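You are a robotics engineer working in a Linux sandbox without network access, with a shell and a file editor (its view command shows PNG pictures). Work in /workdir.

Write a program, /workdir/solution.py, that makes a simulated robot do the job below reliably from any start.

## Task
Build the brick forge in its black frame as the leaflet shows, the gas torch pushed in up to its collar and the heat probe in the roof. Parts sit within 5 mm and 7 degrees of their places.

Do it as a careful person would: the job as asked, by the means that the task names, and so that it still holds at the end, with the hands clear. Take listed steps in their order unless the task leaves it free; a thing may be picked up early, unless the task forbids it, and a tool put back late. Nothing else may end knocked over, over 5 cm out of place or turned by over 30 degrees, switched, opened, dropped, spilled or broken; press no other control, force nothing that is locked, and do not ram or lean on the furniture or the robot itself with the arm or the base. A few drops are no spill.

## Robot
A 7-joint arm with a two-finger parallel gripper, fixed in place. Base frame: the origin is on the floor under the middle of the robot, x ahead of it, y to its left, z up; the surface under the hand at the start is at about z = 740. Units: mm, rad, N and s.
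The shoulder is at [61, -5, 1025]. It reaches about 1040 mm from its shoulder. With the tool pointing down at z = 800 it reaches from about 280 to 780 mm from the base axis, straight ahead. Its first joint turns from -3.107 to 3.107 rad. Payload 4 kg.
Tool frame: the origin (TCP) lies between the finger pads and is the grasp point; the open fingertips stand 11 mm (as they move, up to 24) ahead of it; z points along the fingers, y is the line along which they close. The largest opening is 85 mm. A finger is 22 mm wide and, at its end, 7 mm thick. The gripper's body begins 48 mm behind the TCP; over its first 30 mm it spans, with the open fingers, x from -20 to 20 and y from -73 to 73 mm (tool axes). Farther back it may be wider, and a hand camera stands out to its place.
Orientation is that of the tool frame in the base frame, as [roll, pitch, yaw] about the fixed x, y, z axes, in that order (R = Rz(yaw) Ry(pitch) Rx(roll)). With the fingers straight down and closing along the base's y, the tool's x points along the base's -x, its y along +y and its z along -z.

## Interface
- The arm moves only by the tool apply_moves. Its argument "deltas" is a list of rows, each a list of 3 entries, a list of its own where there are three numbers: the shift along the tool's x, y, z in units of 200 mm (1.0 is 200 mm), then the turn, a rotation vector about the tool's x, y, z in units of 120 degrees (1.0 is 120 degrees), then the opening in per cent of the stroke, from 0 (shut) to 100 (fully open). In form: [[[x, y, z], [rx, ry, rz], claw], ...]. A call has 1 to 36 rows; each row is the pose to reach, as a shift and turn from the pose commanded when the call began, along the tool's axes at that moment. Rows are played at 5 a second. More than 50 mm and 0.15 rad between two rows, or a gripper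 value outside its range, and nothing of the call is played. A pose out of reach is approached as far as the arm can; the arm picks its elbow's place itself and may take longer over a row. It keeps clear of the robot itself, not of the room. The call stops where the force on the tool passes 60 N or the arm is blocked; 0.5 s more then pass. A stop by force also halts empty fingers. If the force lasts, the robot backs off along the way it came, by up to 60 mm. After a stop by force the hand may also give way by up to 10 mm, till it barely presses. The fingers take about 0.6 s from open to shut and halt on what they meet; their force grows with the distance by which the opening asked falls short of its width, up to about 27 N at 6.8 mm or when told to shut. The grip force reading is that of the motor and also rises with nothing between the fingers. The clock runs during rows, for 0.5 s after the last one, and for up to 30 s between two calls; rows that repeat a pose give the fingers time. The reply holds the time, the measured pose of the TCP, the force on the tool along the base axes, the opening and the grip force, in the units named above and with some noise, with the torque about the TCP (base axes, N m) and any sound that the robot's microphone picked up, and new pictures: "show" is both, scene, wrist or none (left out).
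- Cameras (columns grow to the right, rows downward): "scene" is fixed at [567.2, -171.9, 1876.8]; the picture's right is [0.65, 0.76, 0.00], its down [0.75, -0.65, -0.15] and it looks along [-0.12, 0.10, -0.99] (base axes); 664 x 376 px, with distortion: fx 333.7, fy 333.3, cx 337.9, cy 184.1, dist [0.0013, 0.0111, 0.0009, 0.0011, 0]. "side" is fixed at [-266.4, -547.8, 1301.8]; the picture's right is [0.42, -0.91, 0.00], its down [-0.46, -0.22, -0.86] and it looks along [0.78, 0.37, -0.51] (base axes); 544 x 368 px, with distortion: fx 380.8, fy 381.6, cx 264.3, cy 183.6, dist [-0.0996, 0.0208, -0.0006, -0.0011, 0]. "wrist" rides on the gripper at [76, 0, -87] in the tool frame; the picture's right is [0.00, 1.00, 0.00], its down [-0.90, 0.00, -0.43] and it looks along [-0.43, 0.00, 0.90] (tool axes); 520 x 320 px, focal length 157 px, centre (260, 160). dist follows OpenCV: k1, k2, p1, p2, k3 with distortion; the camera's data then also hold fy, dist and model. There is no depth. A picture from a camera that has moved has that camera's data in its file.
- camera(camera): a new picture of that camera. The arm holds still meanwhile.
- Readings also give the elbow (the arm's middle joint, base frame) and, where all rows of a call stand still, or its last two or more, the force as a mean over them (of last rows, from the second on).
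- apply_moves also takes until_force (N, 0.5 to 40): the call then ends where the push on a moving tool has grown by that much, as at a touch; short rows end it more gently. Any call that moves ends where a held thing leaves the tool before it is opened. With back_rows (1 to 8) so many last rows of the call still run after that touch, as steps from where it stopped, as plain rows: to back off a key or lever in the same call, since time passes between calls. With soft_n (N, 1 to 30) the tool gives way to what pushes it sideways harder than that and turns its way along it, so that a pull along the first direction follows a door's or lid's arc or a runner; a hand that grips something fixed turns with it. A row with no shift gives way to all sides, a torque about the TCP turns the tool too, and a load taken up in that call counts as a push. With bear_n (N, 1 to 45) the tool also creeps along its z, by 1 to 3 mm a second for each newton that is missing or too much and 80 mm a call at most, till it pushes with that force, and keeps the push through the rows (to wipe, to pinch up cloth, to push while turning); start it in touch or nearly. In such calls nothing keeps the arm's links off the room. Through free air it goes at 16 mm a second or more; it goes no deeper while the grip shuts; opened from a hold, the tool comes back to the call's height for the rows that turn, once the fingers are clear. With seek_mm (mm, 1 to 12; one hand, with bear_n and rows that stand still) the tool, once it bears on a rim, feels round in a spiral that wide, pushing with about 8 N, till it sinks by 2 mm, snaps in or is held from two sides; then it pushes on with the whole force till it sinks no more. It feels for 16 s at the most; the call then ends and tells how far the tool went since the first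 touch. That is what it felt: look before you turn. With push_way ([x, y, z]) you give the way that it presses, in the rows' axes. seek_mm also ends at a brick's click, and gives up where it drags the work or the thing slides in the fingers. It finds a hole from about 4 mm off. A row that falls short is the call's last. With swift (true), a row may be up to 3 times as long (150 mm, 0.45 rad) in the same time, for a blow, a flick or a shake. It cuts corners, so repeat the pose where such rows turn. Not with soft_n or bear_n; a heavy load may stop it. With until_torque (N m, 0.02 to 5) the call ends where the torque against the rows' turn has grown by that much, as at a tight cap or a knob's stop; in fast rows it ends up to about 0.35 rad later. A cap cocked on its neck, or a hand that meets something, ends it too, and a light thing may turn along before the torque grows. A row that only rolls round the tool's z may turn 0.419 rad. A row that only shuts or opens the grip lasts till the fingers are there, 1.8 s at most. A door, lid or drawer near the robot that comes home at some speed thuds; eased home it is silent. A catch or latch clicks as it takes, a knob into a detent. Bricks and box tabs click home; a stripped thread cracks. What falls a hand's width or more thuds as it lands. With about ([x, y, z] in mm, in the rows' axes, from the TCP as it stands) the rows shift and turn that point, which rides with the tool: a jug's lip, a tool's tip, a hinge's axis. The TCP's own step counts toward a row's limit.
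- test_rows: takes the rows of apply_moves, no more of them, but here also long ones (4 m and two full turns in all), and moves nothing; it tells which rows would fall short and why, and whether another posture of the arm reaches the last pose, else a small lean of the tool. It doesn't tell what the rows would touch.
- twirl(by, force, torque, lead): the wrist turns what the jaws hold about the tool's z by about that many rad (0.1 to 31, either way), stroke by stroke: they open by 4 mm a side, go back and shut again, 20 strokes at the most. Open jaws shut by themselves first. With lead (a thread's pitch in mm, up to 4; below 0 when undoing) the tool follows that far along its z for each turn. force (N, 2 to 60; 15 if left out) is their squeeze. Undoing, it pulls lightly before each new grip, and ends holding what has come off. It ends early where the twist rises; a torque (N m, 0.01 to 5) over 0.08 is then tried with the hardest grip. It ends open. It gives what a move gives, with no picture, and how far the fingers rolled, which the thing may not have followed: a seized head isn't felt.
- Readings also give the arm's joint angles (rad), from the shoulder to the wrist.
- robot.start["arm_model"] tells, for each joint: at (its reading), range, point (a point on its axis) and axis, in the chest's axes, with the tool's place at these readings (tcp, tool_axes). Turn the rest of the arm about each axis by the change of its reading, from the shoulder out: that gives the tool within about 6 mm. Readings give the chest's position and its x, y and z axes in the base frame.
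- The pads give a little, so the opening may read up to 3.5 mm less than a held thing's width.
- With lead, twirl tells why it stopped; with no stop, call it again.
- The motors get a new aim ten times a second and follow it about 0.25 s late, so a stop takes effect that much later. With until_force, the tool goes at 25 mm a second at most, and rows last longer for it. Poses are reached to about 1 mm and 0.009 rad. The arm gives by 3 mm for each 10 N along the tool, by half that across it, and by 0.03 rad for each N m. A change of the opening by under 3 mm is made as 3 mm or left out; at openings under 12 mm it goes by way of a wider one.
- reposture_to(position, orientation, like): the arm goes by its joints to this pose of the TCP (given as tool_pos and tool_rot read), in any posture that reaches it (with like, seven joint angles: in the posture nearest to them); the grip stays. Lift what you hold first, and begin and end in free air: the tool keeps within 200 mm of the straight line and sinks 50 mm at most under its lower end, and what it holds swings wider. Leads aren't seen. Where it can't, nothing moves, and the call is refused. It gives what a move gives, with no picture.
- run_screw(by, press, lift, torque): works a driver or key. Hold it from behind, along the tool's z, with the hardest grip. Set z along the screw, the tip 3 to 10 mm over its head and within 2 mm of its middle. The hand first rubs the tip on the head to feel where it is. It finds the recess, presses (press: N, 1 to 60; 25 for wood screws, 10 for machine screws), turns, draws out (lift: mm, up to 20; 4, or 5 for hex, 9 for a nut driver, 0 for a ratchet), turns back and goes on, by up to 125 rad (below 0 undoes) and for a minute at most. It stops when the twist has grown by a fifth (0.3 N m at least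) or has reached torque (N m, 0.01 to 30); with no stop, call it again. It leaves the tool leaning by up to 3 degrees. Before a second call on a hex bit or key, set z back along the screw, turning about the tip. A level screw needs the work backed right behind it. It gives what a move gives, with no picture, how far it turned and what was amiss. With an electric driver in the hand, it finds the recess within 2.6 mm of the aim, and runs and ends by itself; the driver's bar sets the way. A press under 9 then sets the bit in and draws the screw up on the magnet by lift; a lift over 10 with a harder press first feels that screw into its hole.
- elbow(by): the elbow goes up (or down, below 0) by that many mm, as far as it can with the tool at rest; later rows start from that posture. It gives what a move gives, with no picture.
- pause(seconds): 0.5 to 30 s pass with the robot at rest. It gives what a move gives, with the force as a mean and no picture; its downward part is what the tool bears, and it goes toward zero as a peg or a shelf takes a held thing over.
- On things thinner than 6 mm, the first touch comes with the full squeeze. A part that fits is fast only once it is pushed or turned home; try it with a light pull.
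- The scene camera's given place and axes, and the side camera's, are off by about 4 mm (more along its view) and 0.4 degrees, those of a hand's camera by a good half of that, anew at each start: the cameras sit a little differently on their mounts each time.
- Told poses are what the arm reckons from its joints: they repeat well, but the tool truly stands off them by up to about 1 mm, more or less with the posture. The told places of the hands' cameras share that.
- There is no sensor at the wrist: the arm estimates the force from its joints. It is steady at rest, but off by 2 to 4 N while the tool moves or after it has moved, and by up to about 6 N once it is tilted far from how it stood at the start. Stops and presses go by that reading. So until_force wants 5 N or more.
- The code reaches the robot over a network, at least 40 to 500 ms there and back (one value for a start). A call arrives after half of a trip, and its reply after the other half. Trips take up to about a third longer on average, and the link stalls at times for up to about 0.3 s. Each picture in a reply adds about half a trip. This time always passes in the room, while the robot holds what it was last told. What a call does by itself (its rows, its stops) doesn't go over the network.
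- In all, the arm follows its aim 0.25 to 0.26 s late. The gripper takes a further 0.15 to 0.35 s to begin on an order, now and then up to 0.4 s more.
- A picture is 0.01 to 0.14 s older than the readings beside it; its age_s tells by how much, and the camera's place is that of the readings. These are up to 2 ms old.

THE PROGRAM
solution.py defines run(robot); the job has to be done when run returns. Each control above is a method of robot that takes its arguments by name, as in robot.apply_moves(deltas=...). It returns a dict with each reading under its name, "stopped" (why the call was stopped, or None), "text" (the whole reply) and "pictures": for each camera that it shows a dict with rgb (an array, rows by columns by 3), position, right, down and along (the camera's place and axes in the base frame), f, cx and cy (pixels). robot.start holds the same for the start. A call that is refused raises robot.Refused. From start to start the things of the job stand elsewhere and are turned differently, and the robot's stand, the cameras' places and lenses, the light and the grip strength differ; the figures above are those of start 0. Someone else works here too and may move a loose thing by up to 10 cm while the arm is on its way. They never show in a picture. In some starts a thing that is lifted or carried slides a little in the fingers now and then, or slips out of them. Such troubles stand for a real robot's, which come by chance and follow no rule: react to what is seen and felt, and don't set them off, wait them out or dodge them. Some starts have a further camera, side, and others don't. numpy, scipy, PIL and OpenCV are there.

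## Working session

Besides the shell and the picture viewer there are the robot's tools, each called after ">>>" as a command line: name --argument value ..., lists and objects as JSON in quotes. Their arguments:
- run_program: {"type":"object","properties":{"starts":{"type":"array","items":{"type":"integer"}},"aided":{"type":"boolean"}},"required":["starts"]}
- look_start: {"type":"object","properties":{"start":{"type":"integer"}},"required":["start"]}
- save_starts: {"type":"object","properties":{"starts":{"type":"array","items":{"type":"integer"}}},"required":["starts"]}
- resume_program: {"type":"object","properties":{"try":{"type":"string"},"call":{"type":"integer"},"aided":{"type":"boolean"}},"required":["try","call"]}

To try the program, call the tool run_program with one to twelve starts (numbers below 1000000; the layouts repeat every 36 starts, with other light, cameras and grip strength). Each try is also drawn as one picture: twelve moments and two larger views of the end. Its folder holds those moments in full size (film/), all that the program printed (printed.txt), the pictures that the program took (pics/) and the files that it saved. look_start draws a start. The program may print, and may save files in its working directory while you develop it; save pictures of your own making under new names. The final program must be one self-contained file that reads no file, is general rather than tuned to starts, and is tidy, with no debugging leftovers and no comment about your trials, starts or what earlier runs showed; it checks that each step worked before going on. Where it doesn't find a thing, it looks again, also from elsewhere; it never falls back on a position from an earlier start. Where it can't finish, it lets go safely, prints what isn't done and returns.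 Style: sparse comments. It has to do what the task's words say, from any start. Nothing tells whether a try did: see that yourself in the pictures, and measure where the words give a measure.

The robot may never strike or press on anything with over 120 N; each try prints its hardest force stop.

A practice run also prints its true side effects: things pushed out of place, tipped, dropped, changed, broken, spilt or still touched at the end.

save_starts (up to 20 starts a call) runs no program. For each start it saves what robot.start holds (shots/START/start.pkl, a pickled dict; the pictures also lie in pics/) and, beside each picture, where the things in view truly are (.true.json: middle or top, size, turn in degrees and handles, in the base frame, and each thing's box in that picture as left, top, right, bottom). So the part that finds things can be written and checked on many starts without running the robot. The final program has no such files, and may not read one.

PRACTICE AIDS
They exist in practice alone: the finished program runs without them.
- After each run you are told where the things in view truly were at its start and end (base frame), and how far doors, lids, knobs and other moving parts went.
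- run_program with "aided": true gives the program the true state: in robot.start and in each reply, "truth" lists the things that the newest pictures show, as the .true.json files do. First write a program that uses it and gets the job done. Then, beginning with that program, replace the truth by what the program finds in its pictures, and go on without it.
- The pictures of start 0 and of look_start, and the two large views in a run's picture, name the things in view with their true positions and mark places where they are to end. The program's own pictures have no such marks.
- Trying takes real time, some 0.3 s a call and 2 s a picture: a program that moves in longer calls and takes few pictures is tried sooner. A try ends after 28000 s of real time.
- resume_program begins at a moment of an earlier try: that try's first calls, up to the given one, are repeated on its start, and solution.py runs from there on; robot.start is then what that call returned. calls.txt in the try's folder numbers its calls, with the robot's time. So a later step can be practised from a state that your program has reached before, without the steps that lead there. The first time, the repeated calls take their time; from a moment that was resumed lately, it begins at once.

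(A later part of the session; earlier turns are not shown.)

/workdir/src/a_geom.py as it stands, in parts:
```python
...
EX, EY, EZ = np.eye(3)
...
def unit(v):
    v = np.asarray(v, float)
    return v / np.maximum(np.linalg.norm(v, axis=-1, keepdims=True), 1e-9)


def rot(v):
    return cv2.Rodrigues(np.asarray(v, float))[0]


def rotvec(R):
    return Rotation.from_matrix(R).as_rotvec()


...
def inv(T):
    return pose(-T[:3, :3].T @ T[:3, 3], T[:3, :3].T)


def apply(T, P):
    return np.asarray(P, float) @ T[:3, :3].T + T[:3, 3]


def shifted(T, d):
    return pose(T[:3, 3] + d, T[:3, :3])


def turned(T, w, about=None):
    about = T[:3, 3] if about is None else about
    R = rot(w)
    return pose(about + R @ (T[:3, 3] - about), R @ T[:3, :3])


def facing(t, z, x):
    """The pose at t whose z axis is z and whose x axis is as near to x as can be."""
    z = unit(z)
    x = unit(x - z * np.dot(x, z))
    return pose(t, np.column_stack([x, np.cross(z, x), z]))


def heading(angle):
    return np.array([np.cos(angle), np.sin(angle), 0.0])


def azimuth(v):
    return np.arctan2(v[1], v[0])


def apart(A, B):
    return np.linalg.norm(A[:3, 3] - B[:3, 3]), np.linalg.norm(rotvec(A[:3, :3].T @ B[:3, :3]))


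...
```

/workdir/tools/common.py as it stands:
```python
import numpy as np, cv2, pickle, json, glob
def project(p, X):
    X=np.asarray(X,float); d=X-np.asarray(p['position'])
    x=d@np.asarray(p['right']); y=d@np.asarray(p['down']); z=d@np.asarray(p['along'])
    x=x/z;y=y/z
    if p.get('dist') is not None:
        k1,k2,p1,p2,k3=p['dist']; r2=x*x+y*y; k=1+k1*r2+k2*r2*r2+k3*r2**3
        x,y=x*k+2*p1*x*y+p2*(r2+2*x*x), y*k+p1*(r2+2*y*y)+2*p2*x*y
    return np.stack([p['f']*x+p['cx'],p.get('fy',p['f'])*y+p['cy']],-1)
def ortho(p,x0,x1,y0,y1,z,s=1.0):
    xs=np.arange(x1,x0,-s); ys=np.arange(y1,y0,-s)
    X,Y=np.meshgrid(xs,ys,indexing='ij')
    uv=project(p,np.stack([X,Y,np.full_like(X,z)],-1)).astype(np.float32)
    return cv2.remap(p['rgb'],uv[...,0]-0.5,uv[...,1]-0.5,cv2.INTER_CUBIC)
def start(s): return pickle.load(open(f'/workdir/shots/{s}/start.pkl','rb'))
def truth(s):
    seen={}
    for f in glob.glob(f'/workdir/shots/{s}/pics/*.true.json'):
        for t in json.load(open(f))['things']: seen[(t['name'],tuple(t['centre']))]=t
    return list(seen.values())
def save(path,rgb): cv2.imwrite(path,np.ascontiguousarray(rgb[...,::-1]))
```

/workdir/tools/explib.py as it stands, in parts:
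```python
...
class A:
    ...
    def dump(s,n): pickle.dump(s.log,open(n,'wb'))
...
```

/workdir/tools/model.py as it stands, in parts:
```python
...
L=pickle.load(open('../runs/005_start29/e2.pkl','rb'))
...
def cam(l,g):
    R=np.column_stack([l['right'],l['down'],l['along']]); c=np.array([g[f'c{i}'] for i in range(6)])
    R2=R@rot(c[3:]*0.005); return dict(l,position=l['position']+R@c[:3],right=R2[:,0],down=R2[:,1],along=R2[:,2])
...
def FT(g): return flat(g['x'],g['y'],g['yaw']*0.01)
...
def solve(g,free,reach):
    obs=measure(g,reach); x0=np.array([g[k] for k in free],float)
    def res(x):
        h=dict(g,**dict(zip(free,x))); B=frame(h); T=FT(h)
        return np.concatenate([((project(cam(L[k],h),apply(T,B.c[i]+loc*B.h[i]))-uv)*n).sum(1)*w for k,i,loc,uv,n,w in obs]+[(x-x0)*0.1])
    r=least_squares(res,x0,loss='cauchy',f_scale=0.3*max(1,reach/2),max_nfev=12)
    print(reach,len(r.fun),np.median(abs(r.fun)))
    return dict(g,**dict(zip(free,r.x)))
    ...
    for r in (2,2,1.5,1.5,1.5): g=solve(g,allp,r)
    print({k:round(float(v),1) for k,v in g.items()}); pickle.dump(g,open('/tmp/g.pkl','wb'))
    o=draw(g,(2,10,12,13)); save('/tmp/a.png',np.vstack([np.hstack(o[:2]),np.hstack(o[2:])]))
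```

View /tmp/a.png

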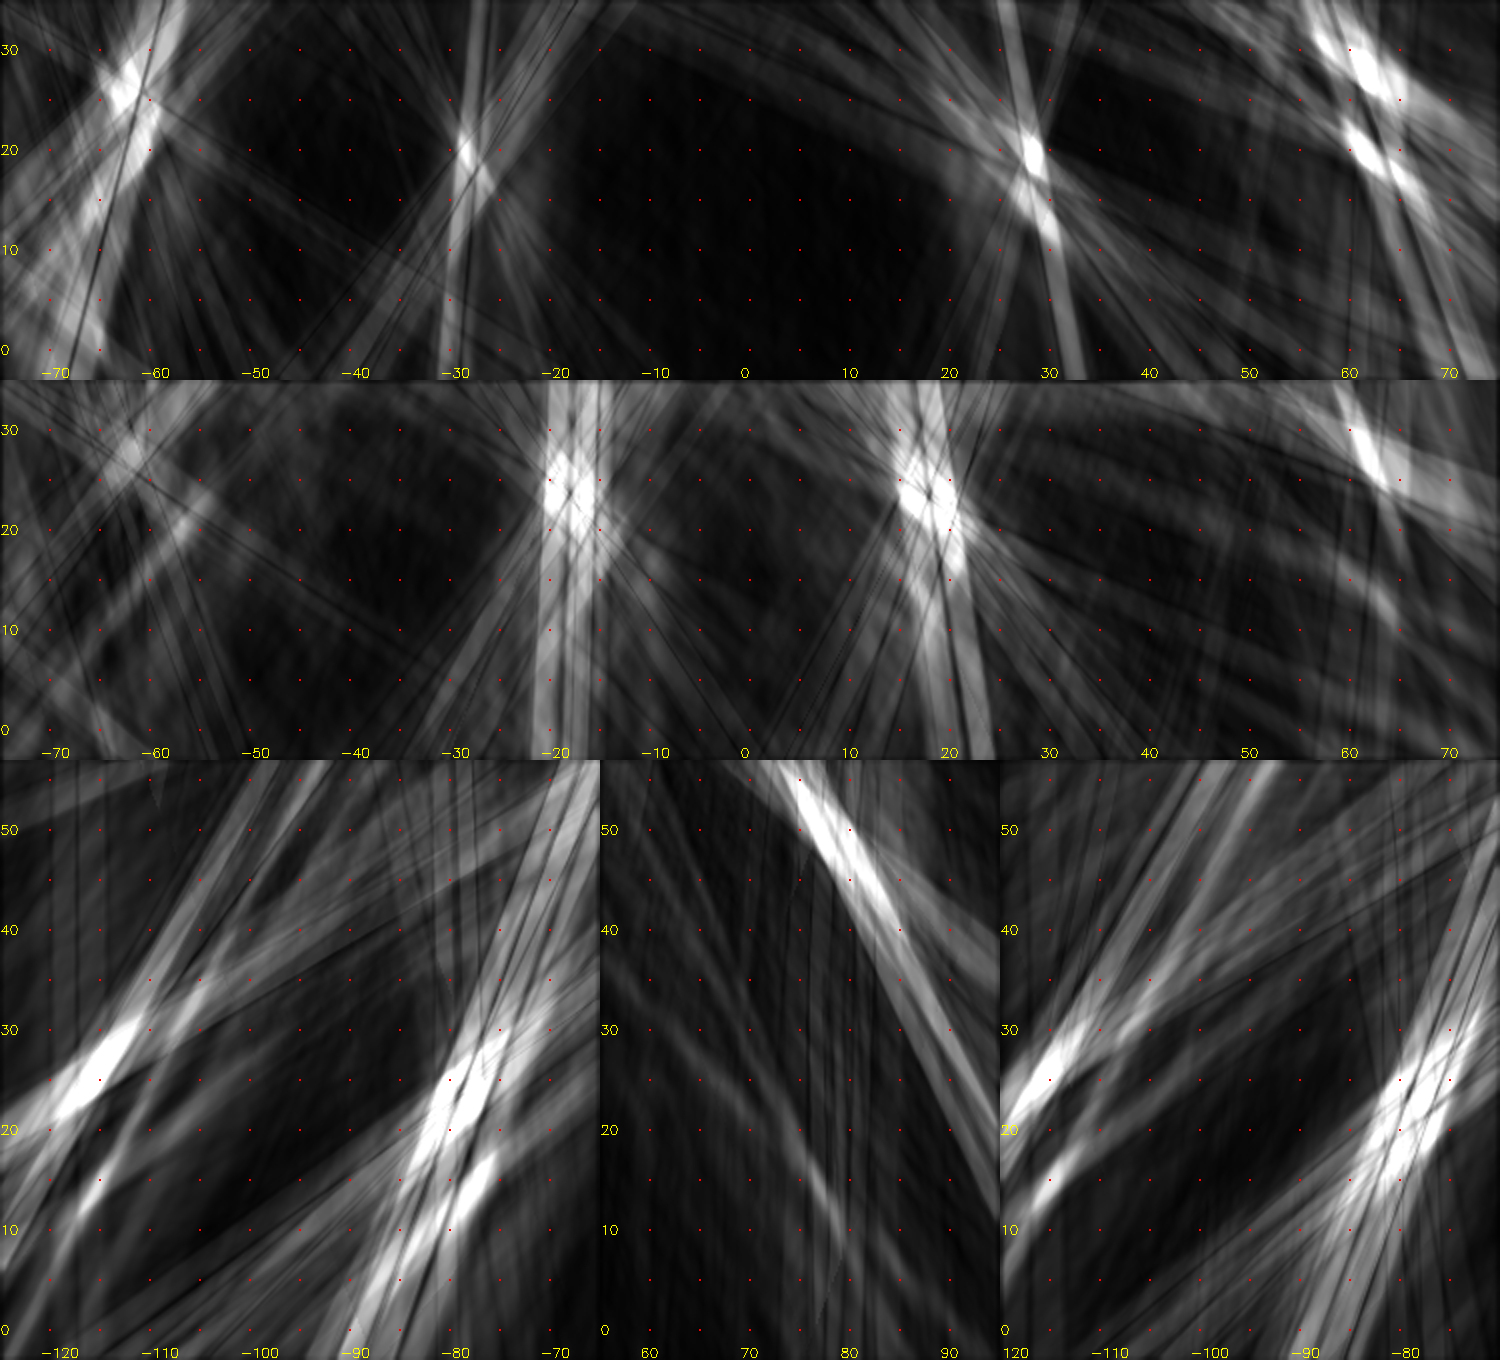

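```bash
cd /workdir/tools; cat > model2.py <<'E'
import model
from model import *
g=pickle.load(open('/tmp/g.pkl','rb'))
g.update(W=64.7,B=80.2,P=-117.5,rim=26,floor=13,ledge=18.5,lw=28.3,dv=16.7,dh=23,sill=22,hft=4)
f0=model.frame
def fr(g):
    g=dict(g); g.update(w=g['W']-3,b=g['B']-3,f=-g['B']+3,F=-g['B'],sf=-g['B'],p=g['P']+3,dv2=g['dv']+3); return f0(g)
model.frame=fr
free=[k for k in g if k not in('w','b','f','F','sf','p','dv2','floor')]
for r in (2,1.5,1.5,1.25,1.25): g=solve(g,free,r)
print({k:round(float(g[k]),1) for k in free}); pickle.dump(g,open('/tmp/g2.pkl','wb'))
def patch(k,o,eu,ev,ru,rv,s=.125):
    U,V=np.meshgrid(np.arange(-ru,ru,s),np.arange(rv,-rv,-s)); l=cam(L[k],g)
    uv=project(l,np.array(o)+U[...,None]*eu+V[...,None]*ev).astype(np.float32)
    im=np.clip(cv2.remap(l['rgb'],uv[...,0]-.5,uv[...,1]-.5,cv2.INTER_CUBIC)*1.3,0,255).astype(np.uint8)
    for u in range(-ru,ru,5):
        for v in range(-rv,rv,5):
            x,y=int((u+ru)/s),int((rv-v)/s); im[y-1:y+1,x-1:x+1]=(255,0,0) if u and v else (0,255,0)
    return im
a=np.radians(74); nx=heading(a); ny=heading(a+np.pi/2)
A=patch(26,np.array([570,390,778])-16*nx,-ny,EZ,80,40)
B=patch(27,[578,-120,792],heading(np.radians(175)),heading(np.radians(85)),30,30); C=patch(17,apply(FT(g),[g['hx'],g['hy'],g['hh']]),EX,EY,25,30); D=patch(13,apply(FT(g),[0,g['r1'],50]),EX,EZ,25,30)
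save('/tmp/a.png',np.vstack([A,np.hstack([B,C,D])]))
E
python3 model2.py
```

```text
2 12927 0.27137812982152687
1.5 12434 0.23755398059656124
1.5 12434 0.23612275101987562
1.25 12386 0.22942092021338206
1.25 12398 0.22938408955210376
{'x': 475.8, 'y': 160.3, 'yaw': -0.0, 'c0': -0.5, 'c1': -1.7, 'c2': 1.3, 'c3': 0.7, 'c4': 1.0, 'c5': -0.1, 'W': 64.6, 'B': 80.1, 'P': -116.9, 'rim': 27.5, 'ledge': 19.5, 'lw': 28.3, 'post': 109.5, 'pl': 16.5, 'pw': 15.5, 'bp': 49.7, 'dv': 16.5, 'dh': 23.5, 'sill': 23.7, 'al': 90.0, 'ar': -184.8, 'aw': 19.7, 'ah': 4.4, 'r0': -144.3, 'r1': -151.9, 'rw': 17.9, 'rn': 11.3, 'rz': 46.7, 'rt': 62.6, 'hx': 80.1, 'hy': -155.2, 'hw': 17.8, 'hh': 69.8, 'hfl': 39.8, 'hfw': 11.8, 'hft': 0.5}
```

View /tmp/a.png

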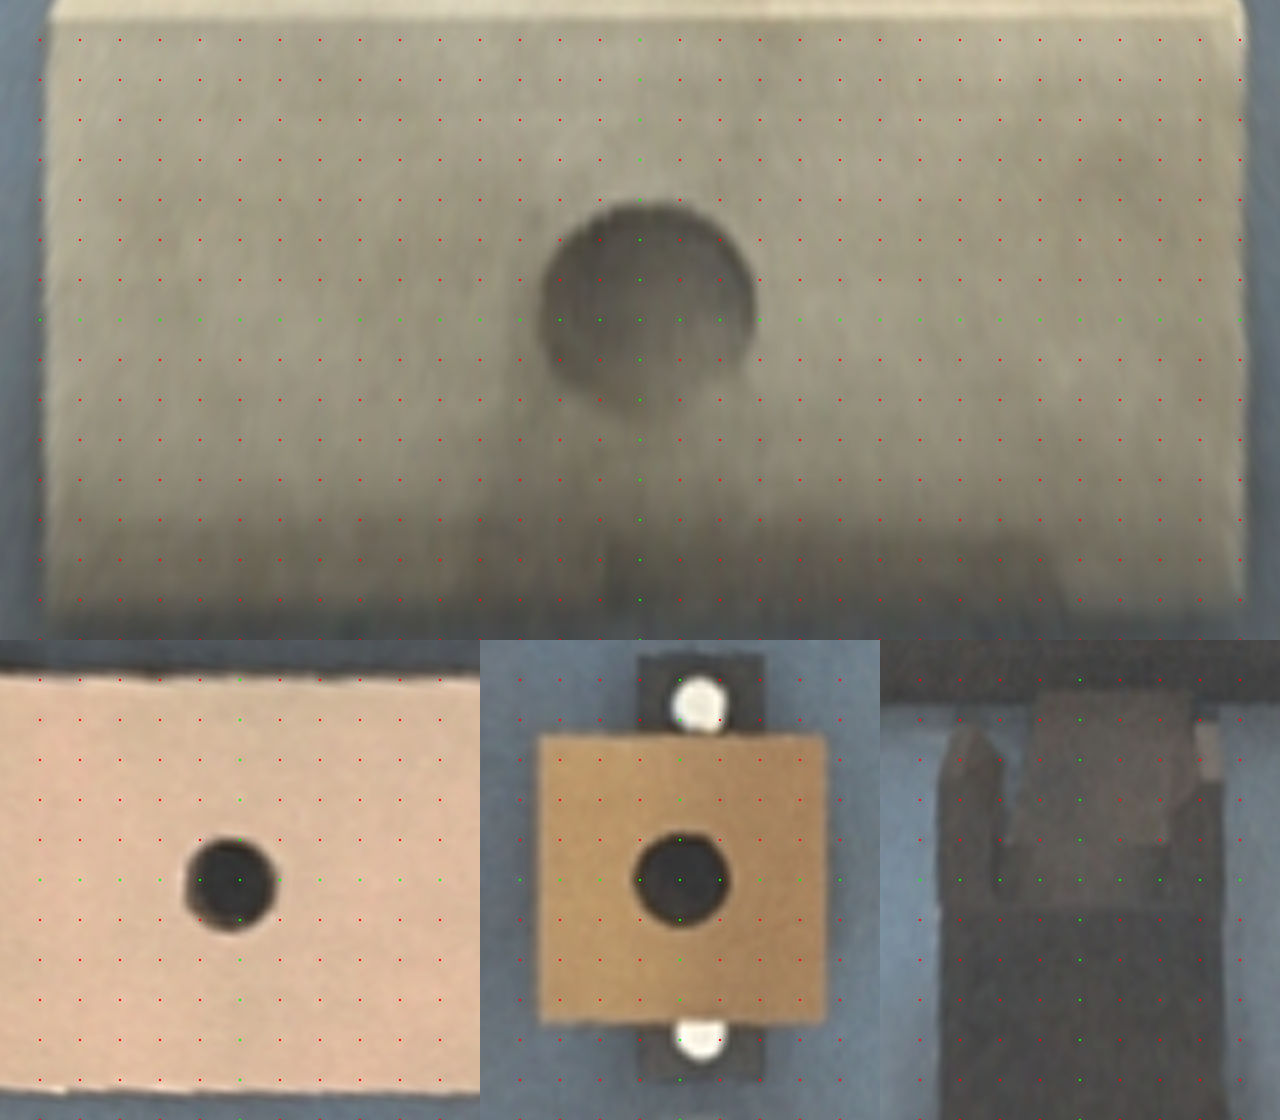

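```bash
cd /workdir/src; cat > d_kin.py <<'E'


# ---------------------------------------------------------------- the arm's reach

class Kinematics:
    """The arm with its elbow up, in the upright plane through shoulder and wrist."""

    def __init__(self, start):
        model = start["arm_model"]
        points = np.array(model["point"]) + start["chest position"]
        self.shoulder = np.r_[points[0, :2], points[1, 2]]
        self.upper = np.linalg.norm(points[3] - points[1])
        self.fore = np.linalg.norm(points[5] - points[3])
        self.tool = np.linalg.norm(np.array(model["tcp"]) - model["point"][5])
        self.limits = np.array(model["range"])

    def joints(self, T):
        z = T[:3, 2]
        w = T[:3, 3] - self.tool * z - self.shoulder
        far = np.linalg.norm(w)
        c = (far ** 2 - self.upper ** 2 - self.fore ** 2) / (2 * self.upper * self.fore)
        if abs(c) > 1 or np.hypot(w[0], w[1]) < 150:
            return None
        q1, q4 = azimuth(w), np.arccos(c)
        q2 = np.arccos(w[2] / far) - np.arctan2(self.fore * np.sin(q4), self.upper + self.fore * c)
        left, fore = heading(q1 + np.pi / 2), np.sin(q2 + q4) * heading(q1) + np.cos(q2 + q4) * EZ
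        hinge = unit(np.cross(fore, z))
        q5 = np.arctan2(-np.dot(np.cross(left, hinge), fore), np.dot(left, hinge))
        x = np.cross(z, hinge)
        q7 = np.arctan2(-np.dot(np.cross(x, T[:3, 0]), z), np.dot(x, T[:3, 0]))
        return np.array([q1, q2, 0, q4, q5, np.arccos(np.clip(np.dot(fore, z), -1, 1)), q7])

    def pose(self, q):
        out, left = heading(q[0]), heading(q[0] + np.pi / 2)
        upper, fore = (np.sin(a) * out + np.cos(a) * EZ for a in (q[1], q[1] + q[3]))
        hinge = rot(-fore * q[4]) @ left
        z = rot(hinge * q[5]) @ fore
        x = rot(-z * q[6]) @ np.cross(z, hinge)
        return facing(self.shoulder + self.upper * upper + self.fore * fore + self.tool * z, z, x)

    def ease(self, T):
        """How far, in rad, the pose keeps from joint limits and from stretched postures; below 0 it is out of reach."""
        q = self.joints(T)
        if q is None:
            return -1.0
        return min((q - self.limits[:, 0]).min() - 0.1, (self.limits[:, 1] - q).min() - 0.1,
                   q[3] - 0.25, q[5] - 0.2, 2.2 - abs(q[4]))
E
cd ../tools; cat > lib.py <<'E'
import sys,glob; sys.path.insert(0,'/workdir/tools')
from common import *
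for _f in sorted(glob.glob('/workdir/src/[a-y]_*.py')): exec(compile(open(_f).read(),_f,'exec'))
E
python3 -c "
from lib import *
K=Kinematics(start(29)); print(K.shoulder,K.upper,K.fore,K.tool)
L=pickle.load(open('../runs/005_start29/e2.pkl','rb'))
for i in (9,10,13,25):
    l=L[i]; T=pose(l['tool_pos'],Rotation.from_euler('xyz',l['tool_rot']).as_matrix()); q=K.joints(T); print(q.round(2),apart(K.pose(q),T))
for s in range(36):
    for t in truth(s):
        c=np.array(t['centre']); r=np.hypot(c[0]-60,c[1])
        if r>690 and 'brick' in t['name'] or 'slab' in t['name'] and r>690:
            long=t['yaw']+(90 if t['size'][1]>t['size'][0] else 0); rel=(long-np.degrees(np.arctan2(c[1],c[0]-60))+90)%180-90
            print(s,t['name'],round(r),round(rel),end=' | ')
"
```

```text
[  60.1    0.  1024.6] 420.85347806570394 314.4573261986434 309.50066235793423
[ 0.05  0.74  0.    1.48 -0.45  1.39 -0.64] (np.float64(2.842170943040401e-14), np.float64(9.649784402704424e-17))
[-0.06  0.52  0.    1.93 -0.8   0.92 -0.93] (np.float64(5.684341886080802e-14), np.float64(7.334411135706822e-17))
[-0.36  0.69  0.    1.83 -0.77  1.06 -0.68] (np.float64(2.093389619894912e-13), np.float64(2.6674912214709223e-16))
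[0.55 1.12 0.   0.75 0.51 1.62 0.95] (np.float64(1.1718571004216928e-13), np.float64(2.884378091797161e-16))
0 drilled wall brick 690 41 | 0 roof brick 729 53 | 1 drilled wall brick 778 -74 | 2 roof brick 754 44 | 2 drilled roof brick 697 21 | 3 plain wall brick 836 79 | 3 drilled wall brick 781 47 | 3 back brick 730 -77 | 3 roof brick 699 -9 | 6 hearth slab 741 -53 | 6 drilled wall brick 703 -7 | 7 drilled wall brick 757 45 | 7 drilled roof brick 715 -84 | 8 plain wall brick 764 -62 | 9 plain wall brick 767 -64 | 9 drilled wall brick 818 -26 | 9 back brick 691 -2 | 11 drilled wall brick 745 -45 | 11 door brick 694 -17 | 12 drilled roof brick 751 22 | 14 plain wall brick 786 9 | 15 plain wall brick 827 -51 | 15 drilled wall brick 788 -23 | 17 plain wall brick 692 -4 | 17 drilled wall brick 754 16 | 18 hearth slab 720 80 | 18 drilled wall brick 791 82 | 19 drilled wall brick 871 36 | 19 back brick 730 58 | 19 door brick 745 -86 | 19 roof brick 705 50 | 20 hearth slab 705 4 | 20 drilled wall brick 816 -13 | 20 back brick 729 -39 | 21 hearth slab 695 64 | 21 drilled wall brick 829 38 | 22 hearth slab 783 -41 | 23 drilled wall brick 752 31 | 24 door brick 710 -27 | 25 plain wall brick 710 -45 | 25 drilled wall brick 739 55 | 26 drilled wall brick 757 35 | 26 drilled roof brick 747 -45 | 27 drilled roof brick 787 61 | 28 plain wall brick 759 -49 | 28 back brick 765 32 | 29 hearth slab 769 -81 | 30 roof brick 727 -6 | 31 hearth slab 694 -49 | 31 drilled wall brick 769 -11 | 32 drilled wall brick 730 -5 | 33 drilled wall brick 696 -70 | 34 plain wall brick 699 -62 | 34 drilled wall brick 859 -71 | 34 back brick 736 -65 | 35 plain wall brick 711 -61 | 35 drilled wall brick 819 39 | 35 door brick 756 -72 | 35 door brick 757 -83 | 
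```

```bash
cd /workdir; cat > tools/e3.py <<'E'
import pickle,time
def run(robot):
    K=Kinematics(robot.start); S=[robot.start]; log=[]
    def cur(): return pose(S[0]['tool_pos'],Rotation.from_euler('xyz',S[0]['tool_rot']).as_matrix())
    def play(Ts,claw=100,**k):
        for i in range(0,len(Ts),36):
            B=inv(cur()); rows=[]
            for T in Ts[i:i+36]:
                D=B@T; rows.append([list(D[:3,3]/200),list(rotvec(D[:3,:3])/np.radians(120)),claw])
            S[0]=robot.apply_moves(deltas=rows,**k)
    def err(T): c=cur(); return np.r_[c[:3,3]-T[:3,3],1000*rotvec(c[:3,:3]@T[:3,:3].T)].round(1)
    def line(T,step=30):
        A=cur(); d,a=apart(A,T); n=int(max(1,np.ceil(max(d/step,a/0.12)))); w=rotvec(T[:3,:3]@A[:3,:3].T)
        play([pose(A[:3,3]+(T[:3,3]-A[:3,3])*f,rot(w*f)@A[:3,:3]) for f in np.arange(1,n+1)/n])
    def travel(T):
        A=cur(); qa,qb=K.joints(A),K.joints(T)
        if abs(qa[6]-S[0]['joint angles'][6])>3: qa[6]+=2*np.pi*np.sign(S[0]['joint angles'][6])
        P=[K.pose(qa+(qb-qa)*f) for f in np.linspace(0,1,101)]
        s=np.r_[0,np.cumsum([max(apart(a,b)[0]/45,apart(a,b)[1]/0.135) for a,b in zip(P,P[1:])])]
        n=int(np.ceil(s[-1])); fs=np.interp(np.arange(1,n+1)/n*s[-1],s,np.linspace(0,1,101))
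        t=time.time();play([K.pose(qa+(qb-qa)*f) for f in fs])
        print('travel',n,S[0]['time_s'],qb.round(2),np.round(S[0]['joint angles'],2),err(T),S[0]['stopped'],round(time.time()-t,1))
    az=azimuth(np.array(S[0]['tool_pos'])-K.shoulder)
    for a,r,z,y,tilt in ((az,500,1080,0,0),(az+0.3,450,1050,1.5,0),(az-0.2,600,1050,-1.5,0.2),(az,400,1000,2.5,0),(az,450,960,0,0)):
        T=facing(K.shoulder*[1,1,0]+r*heading(a)+z*EZ,-EZ+tilt*heading(a),heading(a+y)); travel(T)
        for i in range(2): line(T); print('  again',err(T),S[0]['ft_force'])
    for d in ((0,0,-20),(0,0,-5),(1,0,0),(1,0,0),(-1,0,0),(0,0.5,0),(0,0.5,0),(0,-1,0),(0,0,10)):
        T=shifted(T,d); line(T); print('step',d,err(T),S[0]['ft_force'])
    for w in (0.005,0.005,-0.01):
        T=turned(T,EZ*w); line(T); print('turn',w,err(T))
    for i in range(2): S[0]=robot.pause(seconds=0.5); print('pause',err(T),S[0]['ft_force'],S[0]['time_s'])
    for c in (60,40,20,0):
        play([T],claw=c); print(c,S[0]['opening'],S[0]['finger_force'],S[0]['time_s'],err(T))
        r=robot.camera(camera='wrist')
E
cat src/a_geom.py src/d_kin.py tools/e3.py > solution.py
```

```text
(no output)
```

>>> run_program --starts '[29,7]'

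```text
start 29: the program ran to its end; ended at 53 s after 37 calls; force stops 0; side effects: none; picture: runs/006_start29/film.png
truly, at the start (base frame, mm): hearth slab middle [623.0, 524.0, 751.0], turned -128.0 degrees; plain wall brick middle [533.0, 293.0, 778.0], turned -98.0 degrees; drilled wall brick middle [570.0, 390.0, 778.0], turned 74.0 degrees; back brick middle [278.0, 69.0, 770.0], turned 107.0 degrees; roof brick middle [404.0, 559.0, 756.0], turned 66.0 degrees; door brick middle [278.0, 154.0, 781.0], turned -145.0 degrees; roof brick middle [360.0, -49.0, 756.0], turned 112.0 degrees; door brick middle [399.0, 309.0, 781.0], turned 111.0 degrees; drilled roof brick middle [578.0, -120.0, 766.0], turned 175.0 degrees; gas torch middle [445.0, -165.0, 776.0], turned -90.0 degrees; heat probe middle [632.0, 194.0, 750.0], turned 76.0 degrees
truly, at the end (base frame, mm): hearth slab middle [623.0, 524.0, 751.0], turned -128.0 degrees; plain wall brick middle [533.0, 293.0, 778.0], turned -98.0 degrees; drilled wall brick middle [570.0, 390.0, 778.0], turned 74.0 degrees; back brick middle [278.0, 69.0, 770.0], turned 107.0 degrees; roof brick middle [404.0, 559.0, 756.0], turned 66.0 degrees; door brick middle [278.0, 154.0, 781.0], turned -145.0 degrees; roof brick middle [360.0, -49.0, 756.0], turned 112.0 degrees; door brick middle [399.0, 309.0, 781.0], turned 111.0 degrees; drilled roof brick middle [578.0, -120.0, 766.0], turned 175.0 degrees; gas torch middle [445.0, -165.0, 776.0], turned -90.0 degrees; heat probe middle [632.0, 194.0, 750.0], turned 76.0 degrees; leaflet middle [809.0, 140.0, 873.0], turned -90.0 degrees; work gloves middle [785.0, -302.0, 753.0], turned -81.0 degrees
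travel 25 5.6 [-0.15  0.46  0.    1.15  0.    1.53 -0.  ] [ 2.55 -0.53  2.41  1.17  0.34  1.57 -0.22] [ 0.1 -0.1 -0.2  2.3  4.7  2.1] None 6.1
  again [-0.3 -0.2  0.2 -6.3 -4.1 -4.9] [0.2, 0.4, 0.3]
  again [-0.3 -0.1  0.5  3.  -4.5  3.1] [-0.4, -0.7, -0.2]
travel 14 10.7 [ 0.15  0.34  0.    1.42 -0.    1.37  1.5 ] [ 2.54 -0.56  1.94  1.44  0.52  1.49  1.06] [0.6 0.1 0.2 2.5 6.8 3.1] None 4.6
  again [ 0.5  0.3 -0.1  0.4 -5.6 -7.9] [0.9, -0.5, 0.3]
  again [-0.3  0.3  0.  -0.3  3.6  3.1] [-0.4, -0.1, 0.3]
travel 26 18.2 [-0.35  0.57  0.    1.09 -0.    1.29 -1.5 ] [ 2.46 -0.61  2.57  1.1   0.36  1.31 -1.69] [ 0.  -0.5  0.7 -3.1 -1.9 -6.1] None 4.7
  again [-0.3  0.5 -0.3 -4.7 -0.4  4.8] [0.1, -1.3, 0.8]
  again [ 0.   0.   0.1  5.2 -2.2  4.8] [-0.3, -0.8, 0.1]
travel 32 27.1 [-0.15  0.26  0.    1.7  -0.    1.17  2.5 ] [ 2.08 -0.86  1.43  1.72  0.85  1.58  1.63] [ 0.7  0.6  1.  -2.5  2.6 -3.9] None 7.2
  again [-0.3 -0.5  0.  -1.1  1.1 -3.9] [-0.7, 0.5, -0.2]
  again [-0.4  0.8 -0.2  0.3  2.5  5.1] [-0.9, -0.5, -0.1]
travel 19 33.3 [-0.15  0.41  0.    1.62 -0.    1.11 -0.  ] [ 2.33 -0.57  2.18  1.64  0.49  1.19 -0.41] [ 0.8 -0.1 -0.5  3.5 -0.6 -4.9] None 4.3
  again [-0.4 -0.3  0.7  3.6 -0.5 -1.9] [-0.5, -0.2, 0.1]
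  again [ 0.5 -0.3 -0.3 -5.8 -1.2  7.1] [-0.8, 0.0, 0.2]
step (0, 0, -20) [-0.5 -0.  -0.6  3.6 -0.5 -1.9] [0.3, -0.4, 0.2]
step (0, 0, -5) [ 0.5  0.5  0.8  3.2 -2.5 -1.9] [-0.3, -1.0, 1.0]
step (1, 0, 0) [-0.8 -0.3 -0.6 -3.1  3.5  5.1] [-0.4, -1.1, 0.5]
step (1, 0, 0) [ 0.5  0.4  0.7 -3.1  3.5 -2.9] [0.3, -0.5, 0.3]
step (-1, 0, 0) [ 0.3 -0.  -0.5 -2.5 -5.7 -2.9] [-0.4, 0.1, -0.4]
step (0, 0.5, 0) [ 0.1 -0.3 -0.3  6.3  4.1  5.1] [0.7, -0.7, 0.3]
step (0, 0.5, 0) [ 0.2  0.6  1.2 -2.6 -6.7 -2.9] [0.4, 0.3, 0.7]
step (0, -1, 0) [-0.7  0.3 -0.7 -3.1  3.5 -2.9] [1.0, -0.4, 0.3]
step (0, 0, 10) [ 0.1 -0.4  0.   3.9  1.4  4.1] [-0.5, 0.4, -0.4]
turn 0.005 [-0.1 -0.4  0.   1.9  1.7  0.1]
turn 0.005 [-0.2  0.4 -0.1  1.9  1.7 -4.9]
turn -0.01 [-0.2  0.1 -0.2 -4.3 -4.4  4.1]
pause [-0.2  0.1 -0.3 -2.2 -3.7  4.1] [-0.3, -0.7, 0.9] 46.0
pause [-0.2  0.1 -0.3 -2.2 -3.7  4.1] [-0.2, -0.7, 0.8] 47.1
60 51.3 0.0 48.5 [-0.2  0.1 -0.3 -2.2 -3.7  4.1]
40 34.0 0.1 50.0 [ 0.4 -0.1  0.4 -3.1  3.5 -5.9]
20 17.3 0.0 51.5 [ 0.4 -0.2  0.5  6.3  4.1  4.1]
0 0.0 29.2 53.0 [ 0.5 -0.2 -0.2 -4.3 -4.4  4.1]

start 7: the program ran to its end; ended at 58 s after 37 calls; force stops 0; side effects: none; picture: runs/006_start7/film.png
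truly, at the start (base frame, mm): hearth slab middle [441.0, 545.0, 751.0], turned -92.0 degrees; plain wall brick middle [230.0, 430.0, 778.0], turned 125.0 degrees; drilled wall brick middle [318.0, 712.0, 778.0], turned -155.0 degrees; back brick middle [287.0, 366.0, 770.0], turned 151.0 degrees; roof brick middle [156.0, 591.0, 756.0], turned 40.0 degrees; door brick middle [407.0, 148.0, 781.0], turned 97.0 degrees; roof brick middle [582.0, 30.0, 756.0], turned -10.0 degrees; door brick middle [732.0, 30.0, 781.0], turned -132.0 degrees; drilled roof brick middle [762.0, 134.0, 766.0], turned 107.0 degrees; gas torch middle [302.0, 263.0, 759.0], turned 133.0 degrees; heat probe middle [514.0, 133.0, 750.0], turned -48.0 degrees
truly, at the end (base frame, mm): hearth slab middle [441.0, 545.0, 751.0], turned -92.0 degrees; plain wall brick middle [230.0, 430.0, 778.0], turned 125.0 degrees; drilled wall brick middle [318.0, 712.0, 778.0], turned -155.0 degrees; back brick middle [287.0, 366.0, 770.0], turned 151.0 degrees; roof brick middle [156.0, 591.0, 756.0], turned 40.0 degrees; door brick middle [407.0, 148.0, 781.0], turned 97.0 degrees; roof brick middle [582.0, 30.0, 756.0], turned -10.0 degrees; door brick middle [732.0, 30.0, 781.0], turned -132.0 degrees; drilled roof brick middle [762.0, 134.0, 766.0], turned 107.0 degrees; gas torch middle [302.0, 263.0, 759.0], turned 133.0 degrees; heat probe middle [514.0, 133.0, 750.0], turned -48.0 degrees
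travel 23 5.3 [ 0.04  0.46  0.    1.15  0.    1.53 -0.  ] [-0.13  0.48 -0.3   1.15  0.13  1.53 -0.1 ] [ 0.3  0.2  0.1  3.7 -1.9 -3.2] None 5.6
  again [ 0.3 -0.1  0.1 -1.8  3.9 -0.2] [-0.1, -0.7, 0.4]
  again [-0.3 -0.2 -0.6 -4.4 -5.2 -0.2] [-1.4, -1.0, 2.1]
travel 14 10.8 [0.34 0.34 0.   1.42 0.   1.37 1.5 ] [-0.16  0.44 -0.78  1.4   0.31  1.42  1.23] [-1.1  0.3  0.7 -2.4  1.   7.8] None 4.7
  again [ 0.8 -0.4 -0.2  5.8  5.3 -4.2] [-0.1, -0.9, 1.2]
  again [-0.9  0.3  0.1 -2.3  1.  -4.2] [0.0, -0.5, 0.4]
travel 26 18.9 [-0.16  0.57  0.    1.09 -0.    1.29 -1.5 ] [-0.12  0.56  0.09  1.09 -0.05  1.29 -1.46] [ 1.5  0.2  1.   1.1 -5.8  0.6] None 5.0
  again [ 0.   0.5  0.1 -5.3  1.8  2.5] [-0.6, -1.2, 0.4]
  again [-0.1 -0.  -0.3  6.5 -1.3  2.5] [-0.3, -3.1, 1.3]
travel 32 27.9 [0.04 0.26 0.   1.7  0.   1.17 2.5 ] [-0.64  0.41 -0.95  1.68  0.36  1.23  2.15] [-0.2 -0.5  0.6 -3.3 -3.8  2.8] None 7.8
  again [ -0.2  -0.1  -0.7   4.7   0.4 -10.2] [0.2, -1.0, -0.3]
  again [ 0.2  0.2 -0.5  1.5  5.   5.8] [-2.0, -0.7, 0.2]
travel 19 34.4 [ 0.04  0.41  0.    1.62  0.    1.11 -0.  ] [-0.17  0.44 -0.3   1.61  0.14  1.12 -0.13] [-0.1  0.4  0.4 -3.6 -0.1 -3.2] None 4.3
  again [ 0.4 -0.9 -0.1 -3.6 -0.1 -0.2] [1.0, -2.4, 0.9]
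  again [-0.   0.2  0.   3.5  3.1 -0.2] [0.3, -1.9, -0.1]
step (0, 0, -20) [-0.2  0.  -0.2 -3.6 -0.1 -0.2] [-0.7, -0.6, 0.9]
step (0, 0, -5) [ 0.3  0.5  0.  -3.5 -2.1 -0.2] [-0.1, -1.0, -1.2]
step (1, 0, 0) [-0.2 -0.7  0.   8.8 -4.7 -0.2] [-0.4, -1.5, 1.1]
step (1, 0, 0) [ 0.4  0.1  0.2  3.5  3.1 -0.2] [0.8, -1.1, 0.0]
step (-1, 0, 0) [-0.5  0.6  0.4 -3.5 -2.1 -0.2] [0.0, -1.9, 0.3]
step (0, 0.5, 0) [ 1.3 -0.2  0.4 -3.5 -2.1 -0.2] [0.1, -2.3, 1.0]
step (0, 0.5, 0) [-0.5 -0.7 -0.9  3.4  4.1 -0.2] [0.0, -1.1, 1.0]
step (0, -1, 0) [-0.2  0.6  0.8 -1.5 -2.1  6.8] [0.3, -0.2, 0.9]
step (0, 0, 10) [-0.2  0.  -0.4 -1.5 -2.1 -3.2] [-0.3, -2.3, 0.3]
turn 0.005 [-0.1  0.  -0.4 -0.6 -0.  -0.2]
turn 0.005 [-0.3  0.   0.7  6.4  3.3  3.8]
turn -0.01 [ 0.8  0.3 -0.3 -0.4 -0.  -3.2]
pause [ 0.8  0.4 -0.2 -0.4 -0.  -3.2] [-1.0, -1.9, 0.6] 49.1
pause [ 0.8  0.3 -0.2 -0.4 -0.  -3.2] [-1.1, -1.7, 0.6] 50.4
60 51.2 0.1 51.9 [-0.1 -0.2 -0.2 -0.4 -0.  -3.2]
40 34.0 0.1 53.7 [-0.1 -0.2 -0.3  0.6  0.   4.8]
20 17.2 0.0 55.5 [-0.3 -0.2  0.   0.6  0.  -3.2]
0 0.0 30.5 57.3 [ 0.1 -0.2  0.2  0.6  0.   4.8]
```

```bash
cd /workdir; ls runs; cat runs/*start7/printed.txt | head -20
```

```text
003_start5
004_start5
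005_start29
006_start29
006_start7
travel 23 5.3 [ 0.04  0.46  0.    1.15  0.    1.53 -0.  ] [-0.13  0.48 -0.3   1.15  0.13  1.53 -0.1 ] [ 0.3  0.2  0.1  3.7 -1.9 -3.2] None 5.6
  again [ 0.3 -0.1  0.1 -1.8  3.9 -0.2] [-0.1, -0.7, 0.4]
  again [-0.3 -0.2 -0.6 -4.4 -5.2 -0.2] [-1.4, -1.0, 2.1]
travel 14 10.8 [0.34 0.34 0.   1.42 0.   1.37 1.5 ] [-0.16  0.44 -0.78  1.4   0.31  1.42  1.23] [-1.1  0.3  0.7 -2.4  1.   7.8] None 4.7
  again [ 0.8 -0.4 -0.2  5.8  5.3 -4.2] [-0.1, -0.9, 1.2]
  again [-0.9  0.3  0.1 -2.3  1.  -4.2] [0.0, -0.5, 0.4]
travel 26 18.9 [-0.16  0.57  0.    1.09 -0.    1.29 -1.5 ] [-0.12  0.56  0.09  1.09 -0.05  1.29 -1.46] [ 1.5  0.2  1.   1.1 -5.8  0.6] None 5.0
  again [ 0.   0.5  0.1 -5.3  1.8  2.5] [-0.6, -1.2, 0.4]
  again [-0.1 -0.  -0.3  6.5 -1.3  2.5] [-0.3, -3.1, 1.3]
travel 32 27.9 [0.04 0.26 0.   1.7  0.   1.17 2.5 ] [-0.64  0.41 -0.95  1.68  0.36  1.23  2.15] [-0.2 -0.5  0.6 -3.3 -3.8  2.8] None 7.8
  again [ -0.2  -0.1  -0.7   4.7   0.4 -10.2] [0.2, -1.0, -0.3]
  again [ 0.2  0.2 -0.5  1.5  5.   5.8] [-2.0, -0.7, 0.2]
travel 19 34.4 [ 0.04  0.41  0.    1.62  0.    1.11 -0.  ] [-0.17  0.44 -0.3   1.61  0.14  1.12 -0.13] [-0.1  0.4  0.4 -3.6 -0.1 -3.2] None 4.3
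  again [ 0.4 -0.9 -0.1 -3.6 -0.1 -0.2] [1.0, -2.4, 0.9]
  again [-0.   0.2  0.   3.5  3.1 -0.2] [0.3, -1.9, -0.1]
step (0, 0, -20) [-0.2  0.  -0.2 -3.6 -0.1 -0.2] [-0.7, -0.6, 0.9]
step (0, 0, -5) [ 0.3  0.5  0.  -3.5 -2.1 -0.2] [-0.1, -1.0, -1.2]
step (1, 0, 0) [-0.2 -0.7  0.   8.8 -4.7 -0.2] [-0.4, -1.5, 1.1]
step (1, 0, 0) [ 0.4  0.1  0.2  3.5  3.1 -0.2] [0.8, -1.1, 0.0]
step (-1, 0, 0) [-0.5  0.6  0.4 -3.5 -2.1 -0.2] [0.0, -1.9, 0.3]
```

```bash
cd /workdir; cat > tools/e4.py <<'E'
def run(robot):
    def mv(d,w):
        s=robot.apply_moves(deltas=[[list(np.array(d)/200),list(np.array(w)/np.radians(120)),100]]); return s
    s=mv([0,0,0],[0,0,0]); print(s['tool_pos'],s['tool_rot'])
    for i in range(12):
        s=mv([0.25,0.15,0.2],[0,0,0]); print(s['tool_pos'],s['tool_rot'],s['joint angles'])
    for i in range(12):
        s=mv([0,0,0],[0.001,0.0015,0.002]); print(s['tool_pos'],s['tool_rot'],s['joint angles'])
E
cat src/a_geom.py tools/e4.py > solution.py
```

```text
(no output)
```

>>> run_program --starts '[7]'

```text
start 7: the program ran to its end; ended at 24 s after 25 calls; force stops 0; side effects: none; picture: runs/007_start7/film.png
truly, at the start (base frame, mm): hearth slab middle [441.0, 545.0, 751.0], turned -92.0 degrees; plain wall brick middle [230.0, 430.0, 778.0], turned 125.0 degrees; drilled wall brick middle [318.0, 712.0, 778.0], turned -155.0 degrees; back brick middle [287.0, 366.0, 770.0], turned 151.0 degrees; roof brick middle [156.0, 591.0, 756.0], turned 40.0 degrees; door brick middle [407.0, 148.0, 781.0], turned 97.0 degrees; roof brick middle [582.0, 30.0, 756.0], turned -10.0 degrees; door brick middle [732.0, 30.0, 781.0], turned -132.0 degrees; drilled roof brick middle [762.0, 134.0, 766.0], turned 107.0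 degrees; gas torch middle [302.0, 263.0, 759.0], turned 133.0 degrees; heat probe middle [514.0, 133.0, 750.0], turned -48.0 degrees
truly, at the end (base frame, mm): hearth slab middle [441.0, 545.0, 751.0], turned -92.0 degrees; plain wall brick middle [230.0, 430.0, 778.0], turned 125.0 degrees; drilled wall brick middle [318.0, 712.0, 778.0], turned -155.0 degrees; back brick middle [287.0, 366.0, 770.0], turned 151.0 degrees; roof brick middle [156.0, 591.0, 756.0], turned 40.0 degrees; door brick middle [407.0, 148.0, 781.0], turned 97.0 degrees; roof brick middle [582.0, 30.0, 756.0], turned -10.0 degrees; door brick middle [732.0, 30.0, 781.0], turned -132.0 degrees; drilled roof brick middle [762.0, 134.0, 766.0], turned 107.0 degrees; gas torch middle [302.0, 263.0, 759.0], turned 133.0 degrees; heat probe middle [514.0, 133.0, 750.0], turned -48.0 degrees
[494.9, 17.5, 1052.0] [-3.14, 0.0, -3.14]
[494.9, 17.5, 1052.0] [-3.14, 0.0, -3.14] [-0.637, 0.52, -1.112, 1.443, 0.468, 1.463, 2.674]
[494.9, 17.5, 1052.0] [-3.14, 0.0, -3.14] [-0.637, 0.52, -1.112, 1.443, 0.468, 1.463, 2.674]
[494.5, 18.2, 1051.1] [-3.14, 0.0, -3.14] [-0.637, 0.52, -1.112, 1.447, 0.468, 1.461, 2.67]
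[494.8, 17.9, 1051.4] [-3.14, 0.0, -3.14] [-0.637, 0.52, -1.112, 1.445, 0.468, 1.461, 2.672]
[494.8, 17.9, 1051.4] [-3.14, 0.0, -3.14] [-0.637, 0.52, -1.112, 1.445, 0.468, 1.461, 2.672]
[493.8, 18.0, 1051.0] [-3.14, 0.002, -3.14] [-0.641, 0.518, -1.114, 1.45, 0.466, 1.457, 2.67]
[493.9, 18.1, 1050.6] [-3.14, 0.0, -3.14] [-0.639, 0.52, -1.114, 1.45, 0.466, 1.457, 2.67]
[493.9, 18.1, 1050.7] [-3.14, 0.0, -3.14] [-0.639, 0.518, -1.114, 1.45, 0.466, 1.457, 2.67]
[493.3, 19.1, 1050.6] [-3.14, 0.0, -3.14] [-0.639, 0.518, -1.114, 1.452, 0.466, 1.457, 2.669]
[492.5, 18.6, 1049.8] [-3.14, 0.0, -3.14] [-0.642, 0.517, -1.114, 1.457, 0.464, 1.454, 2.67]
[492.9, 18.9, 1050.1] [-3.14, 0.0, -3.14] [-0.641, 0.517, -1.114, 1.456, 0.464, 1.454, 2.669]
[492.8, 18.9, 1050.1] [-3.14, 0.0, -3.14] [-0.641, 0.517, -1.114, 1.456, 0.464, 1.454, 2.669]
[492.8, 18.9, 1050.1] [-3.14, 0.0, -3.14] [-0.641, 0.517, -1.114, 1.456, 0.464, 1.454, 2.669]
[492.8, 18.9, 1050.1] [-3.14, 0.0, -3.14] [-0.641, 0.517, -1.114, 1.456, 0.464, 1.454, 2.669]
[493.1, 18.3, 1049.0] [-3.136, -0.005, 3.135] [-0.634, 0.52, -1.108, 1.454, 0.466, 1.459, 2.662]
[493.0, 18.5, 1049.4] [-3.136, -0.004, 3.136] [-0.634, 0.518, -1.108, 1.454, 0.466, 1.459, 2.662]
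[493.0, 18.5, 1049.3] [-3.136, -0.004, 3.136] [-0.634, 0.518, -1.108, 1.454, 0.466, 1.459, 2.662]
[493.3, 18.7, 1049.2] [-3.133, -0.011, 3.13] [-0.625, 0.522, -1.103, 1.447, 0.468, 1.466, 2.653]
[492.8, 18.4, 1049.4] [-3.133, -0.007, 3.129] [-0.628, 0.52, -1.105, 1.449, 0.468, 1.464, 2.655]
[492.8, 18.4, 1049.4] [-3.133, -0.009, 3.129] [-0.628, 0.52, -1.105, 1.449, 0.468, 1.464, 2.655]
[492.8, 18.5, 1049.3] [-3.128, -0.016, 3.129] [-0.618, 0.525, -1.1, 1.442, 0.471, 1.477, 2.651]
[492.9, 18.6, 1049.3] [-3.129, -0.016, 3.121] [-0.616, 0.524, -1.096, 1.44, 0.469, 1.477, 2.644]
[492.9, 18.5, 1049.4] [-3.128, -0.016, 3.121] [-0.616, 0.524, -1.096, 1.44, 0.469, 1.477, 2.644]
[492.9, 18.5, 1049.3] [-3.129, -0.016, 3.121] [-0.616, 0.524, -1.096, 1.44, 0.469, 1.477, 2.644]
```

```bash
cd /workdir/tools; cat > col.py <<'E'
from lib import *
import collections
def feat(rgb):
    l=np.log(cv2.GaussianBlur(rgb.astype(np.float32),(0,0),0.7)+2)
    return np.stack([l.mean(2),l[...,0]-l[...,2],l[...,1]-(l[...,0]+l[...,2])/2],-1)
D=collections.defaultdict(list)
for s in range(36):
    st=start(s)
    for c in ('scene','wrist'):
        p=st['pictures'][c]; F=feat(p['rgb']); H,W=F.shape[:2]
        def samp(X):
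            uv=project(p,X).reshape(-1,2); ok=(uv[:,0]>2)&(uv[:,0]<W-2)&(uv[:,1]>2)&(uv[:,1]<(H-2 if c=='scene' else 185))
            return F[uv[ok,1].astype(int),uv[ok,0].astype(int)]
        a,r=np.meshgrid(np.linspace(-1.4,1.4,140),np.linspace(300,850,60)); v=samp(np.stack([r*np.cos(a),r*np.sin(a),740+0*r],-1))
        m=v[v[:,1]<=np.percentile(v[:,1],15)]; m=np.median(m,0)
        for i in range(3): k=np.linalg.norm((v-m)[:,1:],axis=1)<0.15; m=np.median(v[k],0)
        D[c,'table'].append(m); D[c,'tablesd'].append(v[k].std(0))
        for t in truth(s):
            X=np.array(t['centre']); n=t['name']; y=np.radians(t['yaw'])
            if n=='gas torch':
                for nn,d in (('nozzle',-75),('barrel',0),('brass',84)):
                    q=samp(X+heading(y)*d+[0,0,4]);  
                    if len(q): D[c,nn].append(q[0]-m)
            elif 'brick' in n or 'slab' in n:
                X[2]=t['foot_top_z'][1]; q=samp(X+np.array([heading(y)*i+heading(y+np.pi/2)*j for i in(-9,9) for j in (-9,9)]))
                if len(q): D[c,n.replace('plain ','').replace('drilled wall','wall')].append(np.median(q,0)-m)
            elif n=='heat probe':
                q=samp(X+np.array([heading(a)*r for a in np.arange(0,6.3,.3) for r in (30,35)]))
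                if len(q): D[c,'yellow'].append(q[q[:,1].argmax()]-m); D[c,'stem'].append(samp(X)[0]-m) if len(samp(X)) else 0
for k in sorted(D):
    v=np.array(D[k]); print(k,len(v),*[np.percentile(v[:,i],[10,50,90]).round(2) for i in range(3)])
E
python3 col.py
```

```text
('scene', 'back brick') 36 [0.22 0.39 0.5 ] [0.3  0.35 0.38] [0.02 0.03 0.04]
('scene', 'barrel') 36 [-0.35 -0.3  -0.22] [0.16 0.2  0.24] [-0.02 -0.01 -0.  ]
('scene', 'brass') 36 [-0.19 -0.02  0.11] [0.13 0.49 0.69] [-0.    0.04  0.09]
('scene', 'door brick') 72 [0.02 0.07 0.14] [0.49 0.7  0.78] [-0.04 -0.04 -0.03]
('scene', 'drilled roof brick') 36 [0.35 0.4  0.44] [0.37 0.47 0.49] [-0.02 -0.01 -0.01]
('scene', 'hearth slab') 36 [-0.07 -0.03  0.  ] [0.18 0.19 0.21] [-0.01 -0.    0.  ]
('scene', 'nozzle') 36 [0.02 0.3  0.42] [0.13 0.18 0.22] [-0.01 -0.    0.01]
('scene', 'roof brick') 72 [0.38 0.45 0.53] [0.35 0.38 0.4 ] [0.03 0.04 0.04]
('scene', 'stem') 36 [-0.2   0.21  0.52] [0.09 0.19 0.25] [-0.    0.01  0.02]
('scene', 'table') 36 [4.37 4.46 4.58] [-0.24 -0.18 -0.14] [0.   0.01 0.02]
('scene', 'tablesd') 36 [0.11 0.12 0.15] [0.05 0.05 0.06] [0.01 0.01 0.01]
('scene', 'wall brick') 72 [0.18 0.36 0.44] [0.3  0.37 0.4 ] [0.03 0.04 0.04]
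('scene', 'yellow') 36 [-0.    0.17  0.26] [0.8  1.01 1.11] [0.17 0.24 0.28]
('wrist', 'back brick') 26 [0.34 0.45 0.53] [0.35 0.39 0.42] [0.03 0.04 0.04]
('wrist', 'barrel') 24 [-0.42 -0.31 -0.24] [0.2  0.24 0.28] [-0.02 -0.01 -0.  ]
('wrist', 'brass') 22 [-0.24 -0.08  0.19] [0.2  0.61 0.84] [-0.01  0.06  0.12]
('wrist', 'door brick') 43 [0.03 0.09 0.13] [0.76 0.83 0.86] [-0.03 -0.03 -0.02]
('wrist', 'drilled roof brick') 16 [0.39 0.42 0.47] [0.48 0.5  0.51] [-0.02 -0.01 -0.01]
('wrist', 'hearth slab') 22 [-0.09 -0.04 -0.01] [0.2  0.21 0.24] [-0.01 -0.01 -0.  ]
('wrist', 'nozzle') 28 [0.12 0.34 0.42] [0.17 0.2  0.23] [-0.01 -0.    0.01]
('wrist', 'roof brick') 56 [0.41 0.48 0.54] [0.38 0.41 0.43] [0.03 0.04 0.04]
('wrist', 'stem') 22 [0.16 0.49 0.65] [0.22 0.24 0.29] [0.   0.01 0.02]
('wrist', 'table') 36 [4.49 4.56 4.7 ] [-0.25 -0.21 -0.16] [-0.    0.01  0.02]
('wrist', 'tablesd') 36 [0.1  0.11 0.13] [0.04 0.05 0.05] [0.01 0.01 0.01]
('wrist', 'wall brick') 32 [0.36 0.4  0.44] [0.4  0.42 0.44] [0.04 0.04 0.04]
('wrist', 'yellow') 27 [-0.27  0.06  0.18] [0.53 1.05 1.23] [0.02 0.27 0.33]
```

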